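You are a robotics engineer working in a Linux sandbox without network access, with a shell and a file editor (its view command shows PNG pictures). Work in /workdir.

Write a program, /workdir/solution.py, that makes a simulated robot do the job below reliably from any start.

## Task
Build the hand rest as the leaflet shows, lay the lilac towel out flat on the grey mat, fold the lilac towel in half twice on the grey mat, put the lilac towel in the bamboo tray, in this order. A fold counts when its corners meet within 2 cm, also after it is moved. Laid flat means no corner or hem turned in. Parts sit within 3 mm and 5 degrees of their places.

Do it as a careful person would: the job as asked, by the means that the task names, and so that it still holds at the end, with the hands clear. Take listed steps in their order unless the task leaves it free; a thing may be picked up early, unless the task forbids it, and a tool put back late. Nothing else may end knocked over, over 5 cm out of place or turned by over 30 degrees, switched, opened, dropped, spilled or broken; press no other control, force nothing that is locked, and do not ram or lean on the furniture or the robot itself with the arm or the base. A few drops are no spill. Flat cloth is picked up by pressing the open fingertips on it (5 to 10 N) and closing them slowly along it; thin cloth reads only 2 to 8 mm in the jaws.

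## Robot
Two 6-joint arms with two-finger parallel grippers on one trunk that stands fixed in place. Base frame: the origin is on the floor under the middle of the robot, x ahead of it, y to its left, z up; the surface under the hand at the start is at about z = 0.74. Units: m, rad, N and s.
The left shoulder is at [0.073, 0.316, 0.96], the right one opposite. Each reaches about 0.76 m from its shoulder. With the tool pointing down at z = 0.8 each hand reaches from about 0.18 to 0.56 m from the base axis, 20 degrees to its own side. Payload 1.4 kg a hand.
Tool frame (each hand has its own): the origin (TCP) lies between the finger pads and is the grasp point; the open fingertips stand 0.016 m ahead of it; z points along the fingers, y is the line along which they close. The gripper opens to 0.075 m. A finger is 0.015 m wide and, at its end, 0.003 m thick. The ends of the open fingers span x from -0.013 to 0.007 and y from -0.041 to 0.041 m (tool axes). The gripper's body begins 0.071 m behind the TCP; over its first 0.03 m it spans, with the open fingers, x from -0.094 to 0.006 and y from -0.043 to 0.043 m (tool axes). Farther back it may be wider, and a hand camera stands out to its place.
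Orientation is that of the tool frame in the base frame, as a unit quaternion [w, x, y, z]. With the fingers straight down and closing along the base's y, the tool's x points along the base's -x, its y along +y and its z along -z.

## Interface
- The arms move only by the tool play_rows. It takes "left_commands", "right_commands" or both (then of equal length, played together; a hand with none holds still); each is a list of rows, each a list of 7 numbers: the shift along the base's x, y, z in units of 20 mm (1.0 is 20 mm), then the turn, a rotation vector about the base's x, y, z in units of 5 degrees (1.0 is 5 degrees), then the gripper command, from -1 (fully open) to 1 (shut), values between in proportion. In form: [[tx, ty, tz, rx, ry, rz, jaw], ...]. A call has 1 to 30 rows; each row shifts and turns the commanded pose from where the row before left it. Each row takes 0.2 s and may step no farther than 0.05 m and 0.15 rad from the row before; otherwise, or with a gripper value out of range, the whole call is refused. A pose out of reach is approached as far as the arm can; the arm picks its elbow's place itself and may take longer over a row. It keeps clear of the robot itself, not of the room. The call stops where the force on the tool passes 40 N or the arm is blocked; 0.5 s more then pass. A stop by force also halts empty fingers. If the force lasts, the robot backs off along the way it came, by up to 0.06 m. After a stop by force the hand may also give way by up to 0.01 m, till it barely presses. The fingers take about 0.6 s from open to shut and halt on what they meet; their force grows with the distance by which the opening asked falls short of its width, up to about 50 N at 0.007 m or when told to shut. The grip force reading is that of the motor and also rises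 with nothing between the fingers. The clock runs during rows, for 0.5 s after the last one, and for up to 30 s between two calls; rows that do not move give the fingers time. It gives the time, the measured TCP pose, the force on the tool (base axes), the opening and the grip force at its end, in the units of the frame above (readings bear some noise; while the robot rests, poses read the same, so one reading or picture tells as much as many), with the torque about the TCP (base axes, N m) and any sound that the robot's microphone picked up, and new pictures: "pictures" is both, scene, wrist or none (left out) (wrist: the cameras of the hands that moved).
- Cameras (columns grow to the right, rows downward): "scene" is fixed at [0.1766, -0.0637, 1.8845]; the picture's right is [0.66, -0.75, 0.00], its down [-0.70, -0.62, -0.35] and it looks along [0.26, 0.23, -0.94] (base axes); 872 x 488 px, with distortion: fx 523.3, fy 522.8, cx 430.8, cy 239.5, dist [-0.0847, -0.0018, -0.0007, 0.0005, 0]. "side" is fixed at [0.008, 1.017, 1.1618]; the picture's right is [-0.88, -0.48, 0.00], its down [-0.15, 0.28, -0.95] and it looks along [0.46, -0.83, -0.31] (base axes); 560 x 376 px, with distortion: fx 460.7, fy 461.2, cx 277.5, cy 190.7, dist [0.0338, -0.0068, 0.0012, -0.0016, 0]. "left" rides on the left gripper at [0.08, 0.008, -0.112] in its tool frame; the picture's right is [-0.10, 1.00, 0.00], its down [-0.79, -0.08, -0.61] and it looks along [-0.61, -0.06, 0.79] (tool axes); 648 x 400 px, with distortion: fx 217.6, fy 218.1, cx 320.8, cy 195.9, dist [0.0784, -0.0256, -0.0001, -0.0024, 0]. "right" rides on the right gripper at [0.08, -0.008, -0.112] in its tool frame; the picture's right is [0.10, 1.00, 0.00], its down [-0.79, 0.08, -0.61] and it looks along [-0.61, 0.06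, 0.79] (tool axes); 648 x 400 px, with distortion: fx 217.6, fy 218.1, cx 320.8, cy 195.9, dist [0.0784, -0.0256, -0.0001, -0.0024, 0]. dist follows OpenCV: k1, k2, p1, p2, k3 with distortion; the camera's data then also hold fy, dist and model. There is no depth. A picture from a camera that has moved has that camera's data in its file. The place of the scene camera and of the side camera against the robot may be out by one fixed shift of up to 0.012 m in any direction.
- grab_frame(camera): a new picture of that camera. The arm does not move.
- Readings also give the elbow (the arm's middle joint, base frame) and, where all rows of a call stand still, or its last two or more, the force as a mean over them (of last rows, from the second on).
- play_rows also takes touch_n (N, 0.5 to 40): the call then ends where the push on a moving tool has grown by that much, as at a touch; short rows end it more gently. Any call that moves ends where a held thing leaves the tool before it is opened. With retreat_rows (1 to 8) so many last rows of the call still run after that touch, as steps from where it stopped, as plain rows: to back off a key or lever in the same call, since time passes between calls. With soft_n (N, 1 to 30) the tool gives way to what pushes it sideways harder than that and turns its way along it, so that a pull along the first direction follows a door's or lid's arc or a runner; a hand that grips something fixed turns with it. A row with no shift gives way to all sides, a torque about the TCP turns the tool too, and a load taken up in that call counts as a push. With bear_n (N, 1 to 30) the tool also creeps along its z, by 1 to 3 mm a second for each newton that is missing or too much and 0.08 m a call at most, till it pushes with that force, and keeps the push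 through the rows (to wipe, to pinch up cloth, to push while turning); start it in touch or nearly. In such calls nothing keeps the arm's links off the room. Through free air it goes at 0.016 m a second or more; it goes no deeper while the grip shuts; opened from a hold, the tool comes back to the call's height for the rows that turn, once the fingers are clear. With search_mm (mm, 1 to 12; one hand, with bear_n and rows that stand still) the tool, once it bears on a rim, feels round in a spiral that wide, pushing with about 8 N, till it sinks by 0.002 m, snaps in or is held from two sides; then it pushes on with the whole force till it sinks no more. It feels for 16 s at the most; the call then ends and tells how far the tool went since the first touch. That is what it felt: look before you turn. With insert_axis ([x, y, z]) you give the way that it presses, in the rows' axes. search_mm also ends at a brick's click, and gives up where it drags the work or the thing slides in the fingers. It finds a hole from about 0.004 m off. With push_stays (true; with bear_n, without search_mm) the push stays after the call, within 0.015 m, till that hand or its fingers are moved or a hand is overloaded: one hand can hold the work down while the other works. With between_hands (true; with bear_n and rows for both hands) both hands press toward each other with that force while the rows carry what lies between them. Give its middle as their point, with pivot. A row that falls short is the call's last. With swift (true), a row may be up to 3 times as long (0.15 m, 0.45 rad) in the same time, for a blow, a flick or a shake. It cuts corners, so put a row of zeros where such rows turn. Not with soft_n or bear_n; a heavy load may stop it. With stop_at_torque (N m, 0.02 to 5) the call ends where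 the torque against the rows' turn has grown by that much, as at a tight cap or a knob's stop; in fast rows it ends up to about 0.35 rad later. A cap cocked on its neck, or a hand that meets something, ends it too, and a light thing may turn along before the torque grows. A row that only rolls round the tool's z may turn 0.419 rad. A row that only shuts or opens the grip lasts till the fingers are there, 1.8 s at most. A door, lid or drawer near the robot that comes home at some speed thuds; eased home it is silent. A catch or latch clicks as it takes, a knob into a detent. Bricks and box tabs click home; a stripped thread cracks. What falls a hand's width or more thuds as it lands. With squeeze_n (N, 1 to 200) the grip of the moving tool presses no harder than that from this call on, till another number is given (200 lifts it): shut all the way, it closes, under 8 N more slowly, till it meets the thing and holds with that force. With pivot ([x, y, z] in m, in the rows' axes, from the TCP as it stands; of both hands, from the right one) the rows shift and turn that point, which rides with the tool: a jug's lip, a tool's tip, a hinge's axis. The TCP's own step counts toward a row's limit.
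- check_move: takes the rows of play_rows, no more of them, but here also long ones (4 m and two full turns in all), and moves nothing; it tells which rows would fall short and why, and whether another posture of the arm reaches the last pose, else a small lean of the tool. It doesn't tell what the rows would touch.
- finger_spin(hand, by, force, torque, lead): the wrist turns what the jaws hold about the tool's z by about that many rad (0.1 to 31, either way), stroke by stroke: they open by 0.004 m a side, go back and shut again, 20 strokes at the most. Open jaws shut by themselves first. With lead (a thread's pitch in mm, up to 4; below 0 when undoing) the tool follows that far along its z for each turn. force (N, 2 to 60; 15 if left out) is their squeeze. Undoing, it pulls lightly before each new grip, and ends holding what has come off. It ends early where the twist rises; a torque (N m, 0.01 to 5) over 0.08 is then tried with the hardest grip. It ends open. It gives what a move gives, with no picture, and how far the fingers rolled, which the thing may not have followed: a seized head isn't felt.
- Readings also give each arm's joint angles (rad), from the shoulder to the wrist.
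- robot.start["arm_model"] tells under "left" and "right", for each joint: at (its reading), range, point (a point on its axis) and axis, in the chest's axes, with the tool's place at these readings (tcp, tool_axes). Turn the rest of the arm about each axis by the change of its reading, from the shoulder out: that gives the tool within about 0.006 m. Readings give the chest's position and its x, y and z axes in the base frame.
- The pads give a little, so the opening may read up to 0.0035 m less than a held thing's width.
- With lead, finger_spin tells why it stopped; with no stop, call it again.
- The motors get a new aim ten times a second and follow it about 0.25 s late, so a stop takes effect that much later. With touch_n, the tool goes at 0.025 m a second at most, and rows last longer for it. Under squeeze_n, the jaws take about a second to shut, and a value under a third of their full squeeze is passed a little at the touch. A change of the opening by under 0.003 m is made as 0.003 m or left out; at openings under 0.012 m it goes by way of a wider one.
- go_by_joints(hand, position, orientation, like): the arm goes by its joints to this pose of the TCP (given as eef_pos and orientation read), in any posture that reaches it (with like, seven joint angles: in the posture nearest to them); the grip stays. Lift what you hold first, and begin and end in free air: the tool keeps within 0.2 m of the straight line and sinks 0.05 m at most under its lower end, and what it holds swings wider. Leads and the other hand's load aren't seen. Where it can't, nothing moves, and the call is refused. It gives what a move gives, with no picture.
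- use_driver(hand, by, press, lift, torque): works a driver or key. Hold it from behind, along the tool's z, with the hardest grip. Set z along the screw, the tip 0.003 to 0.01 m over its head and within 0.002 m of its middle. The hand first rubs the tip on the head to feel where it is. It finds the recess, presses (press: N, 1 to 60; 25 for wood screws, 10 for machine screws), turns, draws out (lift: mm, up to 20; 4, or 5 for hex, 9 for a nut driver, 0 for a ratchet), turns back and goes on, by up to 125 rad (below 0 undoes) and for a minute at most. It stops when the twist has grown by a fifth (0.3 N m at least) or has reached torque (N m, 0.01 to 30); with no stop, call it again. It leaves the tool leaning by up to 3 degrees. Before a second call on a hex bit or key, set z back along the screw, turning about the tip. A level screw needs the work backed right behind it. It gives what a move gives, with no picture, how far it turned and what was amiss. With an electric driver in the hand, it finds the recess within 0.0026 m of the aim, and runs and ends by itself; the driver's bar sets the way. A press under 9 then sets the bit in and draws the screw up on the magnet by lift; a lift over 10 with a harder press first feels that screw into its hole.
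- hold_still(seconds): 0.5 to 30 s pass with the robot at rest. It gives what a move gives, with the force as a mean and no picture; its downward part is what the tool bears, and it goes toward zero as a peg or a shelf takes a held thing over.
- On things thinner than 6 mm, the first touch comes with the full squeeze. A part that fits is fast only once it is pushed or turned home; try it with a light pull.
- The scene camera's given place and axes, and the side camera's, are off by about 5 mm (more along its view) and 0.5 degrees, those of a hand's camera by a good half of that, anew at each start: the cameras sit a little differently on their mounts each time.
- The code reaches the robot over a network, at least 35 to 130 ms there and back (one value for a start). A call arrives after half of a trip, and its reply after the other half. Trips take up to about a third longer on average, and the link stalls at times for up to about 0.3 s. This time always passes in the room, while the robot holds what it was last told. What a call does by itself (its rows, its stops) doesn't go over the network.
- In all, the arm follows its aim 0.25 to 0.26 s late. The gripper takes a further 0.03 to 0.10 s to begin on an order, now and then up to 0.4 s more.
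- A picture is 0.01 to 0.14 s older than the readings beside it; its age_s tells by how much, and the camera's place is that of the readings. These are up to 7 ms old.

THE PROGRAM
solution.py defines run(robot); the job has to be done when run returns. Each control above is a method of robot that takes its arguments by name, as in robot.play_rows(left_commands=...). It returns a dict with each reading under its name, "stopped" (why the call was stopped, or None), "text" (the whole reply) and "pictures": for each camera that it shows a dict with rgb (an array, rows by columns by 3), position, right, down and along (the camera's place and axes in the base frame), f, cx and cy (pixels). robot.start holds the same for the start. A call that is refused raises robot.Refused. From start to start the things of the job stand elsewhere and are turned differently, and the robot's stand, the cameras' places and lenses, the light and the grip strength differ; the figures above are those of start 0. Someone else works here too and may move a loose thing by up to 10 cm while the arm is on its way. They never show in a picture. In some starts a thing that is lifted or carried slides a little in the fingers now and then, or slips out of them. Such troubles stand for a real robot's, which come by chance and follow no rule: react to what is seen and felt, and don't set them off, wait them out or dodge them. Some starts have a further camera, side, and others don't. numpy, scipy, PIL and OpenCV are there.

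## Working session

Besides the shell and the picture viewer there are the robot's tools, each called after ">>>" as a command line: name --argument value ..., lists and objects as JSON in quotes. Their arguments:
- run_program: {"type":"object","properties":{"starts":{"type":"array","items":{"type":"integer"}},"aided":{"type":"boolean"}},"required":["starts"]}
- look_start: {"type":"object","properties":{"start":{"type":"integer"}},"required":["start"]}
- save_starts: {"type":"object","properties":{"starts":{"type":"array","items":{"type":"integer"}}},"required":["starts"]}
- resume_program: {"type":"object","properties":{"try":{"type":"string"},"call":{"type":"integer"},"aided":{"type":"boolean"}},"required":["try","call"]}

Start 0 reads:
time: 0.0
left_eef_pos: [0.1938, 0.5216, 1.0147]
left_orientation: [-0.001, -0.004, 1.0, 0.005]
left_force: [0.4, -1.0, 0.2]
left_moment: [0.0, -0.03, 0.01]
left_width: 0.0749
left_finger_force: 0.1
left_joint angles: [-0.892, 0.047, 0.0, 1.641, 1.449, 1.578, -0.885]
left_elbow: [0.08, 0.325, 1.2241]
right_eef_pos: [0.2717, -0.0235, 0.9614]
right_orientation: [-0.001, -0.003, 1.0, 0.003]
right_force: [0.2, 0.3, 0.0]
right_moment: [0.01, 0.01, -0.05]
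right_width: 0.0749
right_finger_force: 0.1
right_joint angles: [0.822, 0.405, 0.0, 1.412, 1.323, 1.566, 0.817]
right_elbow: [0.1441, -0.2089, 1.2032]
chest position: [-0.0001, 0.0001, 0.9601]
chest axes: [[1.0, 0.0, 0.0], [0.0, 1.0, 0.0], [0.0, 0.0, 1.0]]
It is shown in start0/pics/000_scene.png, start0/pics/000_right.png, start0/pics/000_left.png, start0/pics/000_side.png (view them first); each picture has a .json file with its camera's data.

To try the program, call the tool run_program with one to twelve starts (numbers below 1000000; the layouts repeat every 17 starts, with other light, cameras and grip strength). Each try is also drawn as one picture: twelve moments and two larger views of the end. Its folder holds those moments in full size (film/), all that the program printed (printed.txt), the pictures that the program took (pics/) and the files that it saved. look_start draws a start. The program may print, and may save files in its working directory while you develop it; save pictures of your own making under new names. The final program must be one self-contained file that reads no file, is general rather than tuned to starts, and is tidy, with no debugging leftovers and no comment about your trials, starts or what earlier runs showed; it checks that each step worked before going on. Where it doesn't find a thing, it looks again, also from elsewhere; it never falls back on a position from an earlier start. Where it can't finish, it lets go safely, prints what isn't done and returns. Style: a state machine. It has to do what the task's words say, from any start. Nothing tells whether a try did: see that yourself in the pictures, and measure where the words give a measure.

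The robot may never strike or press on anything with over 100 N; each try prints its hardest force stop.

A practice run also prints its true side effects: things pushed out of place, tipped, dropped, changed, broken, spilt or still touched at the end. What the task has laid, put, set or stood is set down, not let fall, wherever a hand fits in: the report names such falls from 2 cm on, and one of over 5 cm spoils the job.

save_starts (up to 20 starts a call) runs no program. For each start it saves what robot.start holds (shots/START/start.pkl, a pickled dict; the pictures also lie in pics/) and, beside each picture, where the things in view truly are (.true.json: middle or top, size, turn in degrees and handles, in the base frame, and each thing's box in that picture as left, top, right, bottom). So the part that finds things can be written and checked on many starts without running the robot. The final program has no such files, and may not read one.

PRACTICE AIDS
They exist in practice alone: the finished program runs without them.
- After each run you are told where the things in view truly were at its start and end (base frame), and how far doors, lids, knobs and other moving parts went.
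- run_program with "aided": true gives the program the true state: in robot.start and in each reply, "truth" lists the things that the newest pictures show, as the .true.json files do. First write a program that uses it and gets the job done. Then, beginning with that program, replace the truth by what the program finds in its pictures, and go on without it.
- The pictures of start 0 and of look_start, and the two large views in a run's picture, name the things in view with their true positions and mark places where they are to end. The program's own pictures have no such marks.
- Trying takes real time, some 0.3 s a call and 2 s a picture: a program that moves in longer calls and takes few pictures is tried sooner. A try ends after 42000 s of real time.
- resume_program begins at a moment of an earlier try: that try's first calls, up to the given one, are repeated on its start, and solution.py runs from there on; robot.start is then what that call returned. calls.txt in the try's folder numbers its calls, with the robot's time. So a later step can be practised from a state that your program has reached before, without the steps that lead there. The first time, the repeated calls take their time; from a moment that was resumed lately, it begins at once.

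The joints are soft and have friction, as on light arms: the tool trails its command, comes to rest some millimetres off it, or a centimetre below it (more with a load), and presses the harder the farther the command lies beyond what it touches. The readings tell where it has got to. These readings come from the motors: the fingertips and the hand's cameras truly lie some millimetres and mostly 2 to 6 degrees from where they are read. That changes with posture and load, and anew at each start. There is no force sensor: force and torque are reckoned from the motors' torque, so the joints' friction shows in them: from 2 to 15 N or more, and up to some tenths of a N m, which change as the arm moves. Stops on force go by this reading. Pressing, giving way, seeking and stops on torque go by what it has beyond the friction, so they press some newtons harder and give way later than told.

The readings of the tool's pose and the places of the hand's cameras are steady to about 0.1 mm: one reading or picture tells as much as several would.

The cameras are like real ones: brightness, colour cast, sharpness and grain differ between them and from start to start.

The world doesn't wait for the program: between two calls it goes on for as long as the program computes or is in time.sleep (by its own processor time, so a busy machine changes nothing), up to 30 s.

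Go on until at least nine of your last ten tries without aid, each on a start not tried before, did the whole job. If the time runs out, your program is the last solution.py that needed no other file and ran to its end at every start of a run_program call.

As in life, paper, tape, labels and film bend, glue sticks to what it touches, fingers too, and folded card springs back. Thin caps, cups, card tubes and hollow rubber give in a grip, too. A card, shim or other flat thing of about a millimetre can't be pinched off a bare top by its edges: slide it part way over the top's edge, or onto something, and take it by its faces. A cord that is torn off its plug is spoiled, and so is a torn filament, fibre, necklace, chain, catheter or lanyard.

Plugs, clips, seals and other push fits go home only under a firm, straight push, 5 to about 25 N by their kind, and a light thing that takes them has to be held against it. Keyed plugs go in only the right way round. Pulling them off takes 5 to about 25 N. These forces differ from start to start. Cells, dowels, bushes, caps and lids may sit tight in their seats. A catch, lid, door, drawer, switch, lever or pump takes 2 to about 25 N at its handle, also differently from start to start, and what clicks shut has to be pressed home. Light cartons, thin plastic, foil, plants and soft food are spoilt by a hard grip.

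```bash
cd /workdir; ls -laR . | head -50; cat start0/pics/*.json; nproc; free -g; python3 -c "import cv2, scipy, numpy; print(cv2.__version__, scipy.__version__, numpy.__version__)"
```

```text
.:
total 16
drwxr-xr-x  4 agent agent 4096 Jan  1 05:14 .
drwxr-xr-x 22 root  root  4096 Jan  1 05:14 ..
drwxr-xr-x  2 agent agent 4096 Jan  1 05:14 pics
drwxr-xr-x  3 agent agent 4096 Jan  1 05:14 start0

./pics:
total 8
drwxr-xr-x 2 agent agent 4096 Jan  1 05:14 .
drwxr-xr-x 4 agent agent 4096 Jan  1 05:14 ..

./start0:
total 12
drwxr-xr-x 3 agent agent 4096 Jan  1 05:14 .
drwxr-xr-x 4 agent agent 4096 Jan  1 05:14 ..
drwxr-xr-x 2 agent agent 4096 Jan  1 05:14 pics

./start0/pics:
total 1512
drwxr-xr-x 2 agent agent   4096 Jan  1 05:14 .
drwxr-xr-x 3 agent agent   4096 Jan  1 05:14 ..
-rw-r--r-- 1 agent agent    278 Jan  1  1970 000_left.json
-rw-r--r-- 1 agent agent 336430 Jan  1  1970 000_left.png
-rw-r--r-- 1 agent agent    274 Jan  1  1970 000_right.json
-rw-r--r-- 1 agent agent 326150 Jan  1  1970 000_right.png
-rw-r--r-- 1 agent agent    278 Jan  1  1970 000_scene.json
-rw-r--r-- 1 agent agent 567055 Jan  1  1970 000_scene.png
-rw-r--r-- 1 agent agent    276 Jan  1  1970 000_side.json
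-rw-r--r-- 1 agent agent 285711 Jan  1  1970 000_side.png
{"position": [0.1141, 0.5271, 1.1266], "right": [0.0916, 0.9957, 0.0095], "down": [0.7887, -0.0784, 0.6098], "along": [0.608, -0.0483, -0.7925], "f": 217.6, "cx": 320.8, "cy": 195.9, "fy": 218.1, "dist": [0.0784, -0.0256, -0.0001, -0.0024, 0], "model": "radial", "age_s": 0.037}{"position": [0.1924, -0.033, 1.073], "right": [-0.1011, 0.9949, 0.0053], "down": [0.7882, 0.0769, 0.6104], "along": [0.607, 0.0659, -0.792], "f": 217.6, "cx": 320.8, "cy": 195.9, "fy": 218.1, "dist": [0.0784, -0.0256, -0.0001, -0.0024, 0], "model": "radial", "age_s": 0.04}{"position": [0.1766, -0.0637, 1.8845], "right": [0.663, -0.7486, 0.0], "down": [-0.7025, -0.6221, -0.3457], "along": [0.2588, 0.2292, -0.9384], "f": 523.3, "cx": 430.8, "cy": 239.5, "fy": 522.8, "dist": [-0.0847, -0.0018, -0.0007, 0.0005, 0], "model": "radial", "age_s": 0.028}{"position": [0.008, 1.017, 1.1618], "right": [-0.8774, -0.4797, 0.0], "down": [-0.1504, 0.2751, -0.9496], "along": [0.4555, -0.8332, -0.3135], "f": 460.7, "cx": 277.5, "cy": 190.7, "fy": 461.2, "dist": [0.0338, -0.0068, 0.0012, -0.0016, 0], "model": "radial", "age_s": 0.034}2
               total        used        free      shared  buff/cache   available
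Mem:               3           0           3           0           0           3
Swap:              0           0           0
4.12.0 1.16.1 2.3.5
```

View /workdir/start0/pics/000_scene.png

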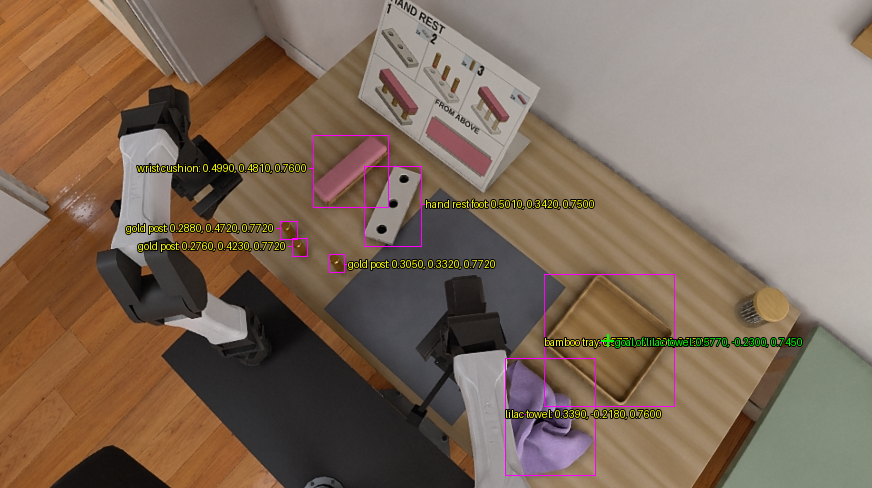

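View /workdir/start0/pics/000_right.png

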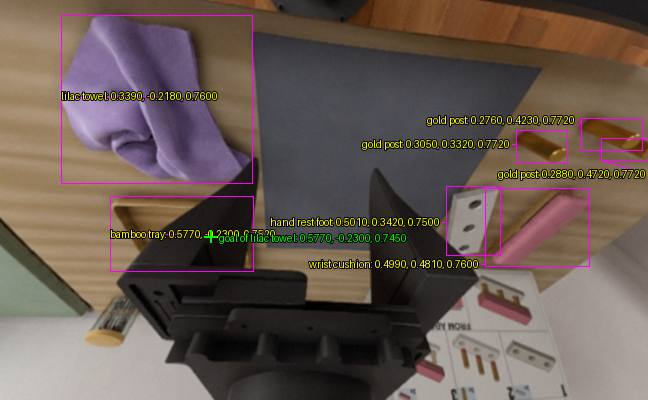

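View /workdir/start0/pics/000_left.png

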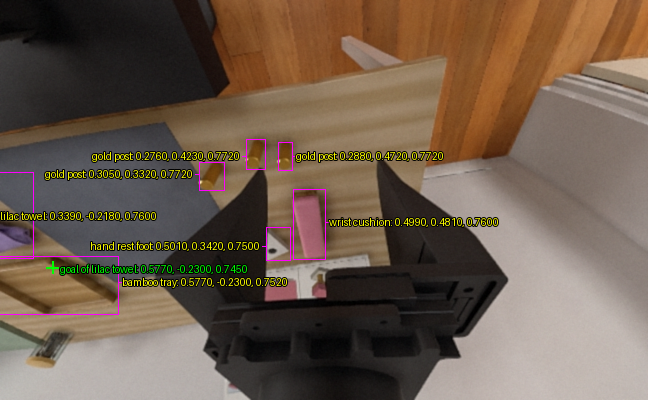

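View /workdir/start0/pics/000_side.png

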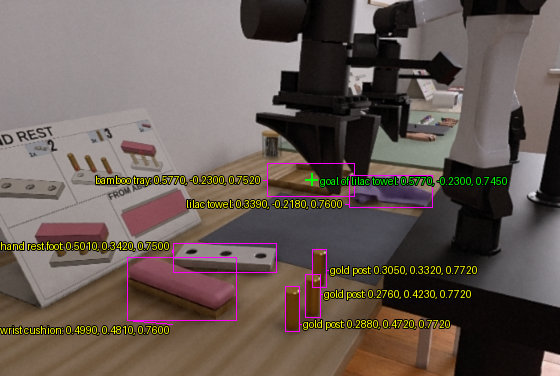

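>>> save_starts --starts '[0,1,2,3,4,5,6,7,8,9,10,11,12,13,14,15,16]'

```text
shots/0: start.pkl, pics/000_scene.true.json, pics/000_right.true.json, pics/000_left.true.json, pics/000_side.true.json
shots/1: start.pkl, pics/000_scene.true.json, pics/000_right.true.json, pics/000_left.true.json, pics/000_side.true.json
shots/2: start.pkl, pics/000_scene.true.json, pics/000_right.true.json, pics/000_left.true.json, pics/000_side.true.json
shots/3: start.pkl, pics/000_scene.true.json, pics/000_right.true.json, pics/000_left.true.json, pics/000_side.true.json
shots/4: start.pkl, pics/000_scene.true.json, pics/000_right.true.json, pics/000_left.true.json, pics/000_side.true.json
shots/5: start.pkl, pics/000_scene.true.json, pics/000_right.true.json, pics/000_left.true.json, pics/000_side.true.json
shots/6: start.pkl, pics/000_scene.true.json, pics/000_right.true.json, pics/000_left.true.json, pics/000_side.true.json
shots/7: start.pkl, pics/000_scene.true.json, pics/000_right.true.json, pics/000_left.true.json, pics/000_side.true.json
shots/8: start.pkl, pics/000_scene.true.json, pics/000_right.true.json, pics/000_left.true.json, pics/000_side.true.json
shots/9: start.pkl, pics/000_scene.true.json, pics/000_right.true.json, pics/000_left.true.json, pics/000_side.true.json
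shots/10: start.pkl, pics/000_scene.true.json, pics/000_right.true.json, pics/000_left.true.json, pics/000_side.true.json
shots/11: start.pkl, pics/000_scene.true.json, pics/000_right.true.json, pics/000_left.true.json, pics/000_side.true.json
shots/12: start.pkl, pics/000_scene.true.json, pics/000_right.true.json, pics/000_left.true.json, pics/000_side.true.json
shots/13: start.pkl, pics/000_scene.true.json, pics/000_right.true.json, pics/000_left.true.json, pics/000_side.true.json
shots/14: start.pkl, pics/000_scene.true.json, pics/000_right.true.json, pics/000_left.true.json, pics/000_side.true.json
shots/15: start.pkl, pics/000_scene.true.json, pics/000_right.true.json, pics/000_left.true.json, pics/000_side.true.json
shots/16: start.pkl, pics/000_scene.true.json, pics/000_right.true.json, pics/000_left.true.json, pics/000_side.true.json
```

```bash
cd /workdir; ls -R shots/0; cat shots/0/pics/000_scene.true.json; python3 -c "
import pickle
s=pickle.load(open('shots/0/start.pkl','rb'))
for k,v in s.items():
    if k=='pictures':
        for c,p in v.items():
            print(c,{a:(b.shape if hasattr(b,'shape') and a=='rgb' else b) for a,b in p.items()})
    else: print(k,':',v)
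"
```

```text
shots/0:
pics
start.pkl

shots/0/pics:
000_left.json
000_left.png
000_left.true.json
000_right.json
000_right.png
000_right.true.json
000_scene.json
000_scene.png
000_scene.true.json
000_side.json
000_side.png
000_side.true.json
{"time_s": 0.0, "things": [{"name": "hand rest foot", "centre": [0.501, 0.342, 0.75], "size": [0.19, 0.07, 0.018], "yaw": -159.0, "tilt": 1, "foot_top_z": [0.74, 0.76], "box": [364, 166, 421, 246]}, {"name": "wrist cushion", "centre": [0.499, 0.481, 0.76], "size": [0.204, 0.056, 0.04], "yaw": -3.0, "tilt": 0, "foot_top_z": [0.74, 0.779], "box": [313, 135, 388, 207]}, {"name": "gold post", "centre": [0.276, 0.423, 0.772], "size": [0.022, 0.022, 0.065], "yaw": 84.0, "tilt": 0, "foot_top_z": [0.74, 0.805], "box": [292, 238, 307, 256]}, {"name": "gold post", "centre": [0.305, 0.332, 0.772], "size": [0.022, 0.022, 0.065], "yaw": -16.0, "tilt": 0, "foot_top_z": [0.74, 0.805], "box": [329, 254, 344, 272]}, {"name": "gold post", "centre": [0.288, 0.472, 0.772], "size": [0.022, 0.022, 0.065], "yaw": -135.0, "tilt": 0, "foot_top_z": [0.74, 0.805], "box": [280, 221, 297, 239]}, {"name": "lilac towel", "centre": [0.339, -0.218, 0.76], "corners": [[0.407, -0.107, 0.76], [0.221, -0.157, 0.749], [0.264, -0.291, 0.743], [0.385, -0.331, 0.743]], "top_z": 0.797, "own_corners": [[0.403, -0.126, 0.743], [0.368, -0.259, 0.743], [0.385, -0.331, 0.743], [0.221, -0.157, 0.749]], "lies_open": 0.36, "box": [505, 358, 595, 475]}, {"name": "grey mat", "top": [0.412, 0.1, 0.741], "size": [0.38, 0.4], "yaw": -90.0}, {"name": "tray", "top": [0.577, -0.23, 0.745], "size": [0.2, 0.2], "yaw": -90.0}, {"name": "bamboo tray", "centre": [0.577, -0.23, 0.752], "size": [0.21, 0.21, 0.024], "yaw": -90.0, "tilt": 0, "foot_top_z": [0.74, 0.764], "box": [544, 274, 674, 406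]}]}stopped : None
text : time: 0.0
left_eef_pos: [0.1938, 0.5216, 1.0147]
left_orientation: [-0.001, -0.004, 1.0, 0.005]
left_force: [0.4, -1.0, 0.2]
left_moment: [0.0, -0.03, 0.01]
left_width: 0.0749
left_finger_force: 0.1
left_joint angles: [-0.892, 0.047, 0.0, 1.641, 1.449, 1.578, -0.885]
left_elbow: [0.08, 0.325, 1.2241]
right_eef_pos: [0.2717, -0.0235, 0.9614]
right_orientation: [-0.001, -0.003, 1.0, 0.003]
right_force: [0.2, 0.3, 0.0]
right_moment: [0.01, 0.01, -0.05]
right_width: 0.0749
right_finger_force: 0.1
right_joint angles: [0.822, 0.405, 0.0, 1.412, 1.323, 1.566, 0.817]
right_elbow: [0.1441, -0.2089, 1.2032]
chest position: [-0.0001, 0.0001, 0.9601]
chest axes: [[1.0, 0.0, 0.0], [0.0, 1.0, 0.0], [0.0, 0.0, 1.0]]
time : 0.0
left_eef_pos : [0.1938, 0.5216, 1.0147]
left_orientation : [-0.001, -0.004, 1.0, 0.005]
left_force : [0.4, -1.0, 0.2]
left_moment : [0.0, -0.03, 0.01]
left_width : 0.0749
left_finger_force : 0.1
left_joint angles : [-0.892, 0.047, 0.0, 1.641, 1.449, 1.578, -0.885]
left_elbow : [0.08, 0.325, 1.2241]
right_eef_pos : [0.2717, -0.0235, 0.9614]
right_orientation : [-0.001, -0.003, 1.0, 0.003]
right_force : [0.2, 0.3, 0.0]
right_moment : [0.01, 0.01, -0.05]
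right_width : 0.0749
right_finger_force : 0.1
right_joint angles : [0.822, 0.405, 0.0, 1.412, 1.323, 1.566, 0.817]
right_elbow : [0.1441, -0.2089, 1.2032]
chest position : [-0.0001, 0.0001, 0.9601]
chest axes : [[1.0, 0.0, 0.0], [0.0, 1.0, 0.0], [0.0, 0.0, 1.0]]
scene {'position': array([ 0.1766, -0.0637,  1.8845]), 'right': array([ 0.663 , -0.7486,  0.    ]), 'down': array([-0.7025, -0.6221, -0.3457]), 'along': array([ 0.2588,  0.2292, -0.9384]), 'f': 523.3, 'cx': 430.8, 'cy': 239.5, 'fy': 522.8, 'dist': array([-0.0847, -0.0018, -0.0007,  0.0005,  0.    ]), 'model': 'radial', 'age_s': 0.028, 'rgb': (488, 872, 3)}
right {'position': array([ 0.1924, -0.033 ,  1.073 ]), 'right': array([-0.1011,  0.9949,  0.0053]), 'down': array([0.7882, 0.0769, 0.6104]), 'along': array([ 0.607 ,  0.0659, -0.792 ]), 'f': 217.6, 'cx': 320.8, 'cy': 195.9, 'fy': 218.1, 'dist': array([ 0.0784, -0.0256, -0.0001, -0.0024,  0.    ]), 'model': 'radial', 'age_s': 0.04, 'rgb': (400, 648, 3)}
left {'position': array([0.1141, 0.5271, 1.1266]), 'right': array([0.0916, 0.9957, 0.0095]), 'down': array([ 0.7887, -0.0784,  0.6098]), 'along': array([ 0.608 , -0.0483, -0.7925]), 'f': 217.6, 'cx': 320.8, 'cy': 195.9, 'fy': 218.1, 'dist': array([ 0.0784, -0.0256, -0.0001, -0.0024,  0.    ]), 'model': 'radial', 'age_s': 0.037, 'rgb': (400, 648, 3)}
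side {'position': array([0.008 , 1.017 , 1.1618]), 'right': array([-0.8774, -0.4797,  0.    ]), 'down': array([-0.1504,  0.2751, -0.9496]), 'along': array([ 0.4555, -0.8332, -0.3135]), 'f': 460.7, 'cx': 277.5, 'cy': 190.7, 'fy': 461.2, 'dist': array([ 0.0338, -0.0068,  0.0012, -0.0016,  0.    ]), 'model': 'radial', 'age_s': 0.034, 'rgb': (376, 560, 3)}
arm_model : {'left': {'at': [-0.89117, 0.04677, 0.0, 1.63991, 1.4481, 1.5783, -0.88436], 'range': [[-2.58309, 3.01942], [-1.53589, 2.05949], [0.0, 0.0], [0.03491, 3.05433], [-1.53589, 1.53589], [0.03491, 3.10669], [-2.05949, 2.05949]], 'point': [[0.06, 0.3, -0.0409], [0.0726, 0.3155, 0.0], [0.0726, 0.3155, 0.0], [0.0804, 0.3251, 0.2637], [0.2377, 0.5198, 0.295], [0.2628, 0.5509, 0.2212], [0.2379, 0.5206, 0.1857]], 'axis': [[0.0, 0.0, -1.0], [-0.7778, 0.6285, 0.0], [0.0, 0.0, 0.0], [-0.7778, 0.6285, 0.0], [-0.7778, 0.6285, 0.0], [0.6285, 0.7778, 0.0068], [0.0016, -0.01, 0.9999]], 'slides': [False, False, False, False, False, False, False], 'tcp': [0.1937, 0.5216, 0.0547], 'tool_axes': [[-1.0, -0.0068, 0.0016], [-0.0068, 0.9999, 0.01], [-0.0016, 0.01, -0.9999]]}, 'right': {'at': [0.82222, 0.40422, 0.0, 1.41145, 1.32331, 1.56521, 0.81751], 'range': [[-2.58309, 3.01942], [-1.53589, 2.05949], [0.0, 0.0], [0.03491, 3.05433], [-1.53589, 1.53589], [0.03491, 3.10669], [-2.05949, 2.05949]], 'point': [[0.06, -0.3, -0.0409], [0.0736, -0.2853, 0.0], [0.0736, -0.2853, 0.0], [0.1443, -0.2093, 0.2427], [0.3159, -0.0244, 0.2415], [0.343, 0.0046, 0.1676], [0.316, -0.0241, 0.1322]], 'axis': [[0.0, 0.0, 1.0], [-0.7327, 0.6806, 0.0], [0.0, 0.0, 0.0], [-0.7327, 0.6806, 0.0], [-0.7327, 0.6806, 0.0], [-0.6806, -0.7327, -0.0026], [-0.0023, 0.0057, -1.0]], 'slides': [False, False, False, False, False, False, False], 'tcp': [0.2717, -0.0236, 0.0013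], 'tool_axes': [[-1.0, -0.0047, 0.0023], [-0.0047, 1.0, 0.0057], [-0.0023, 0.0057, -1.0]]}}
```

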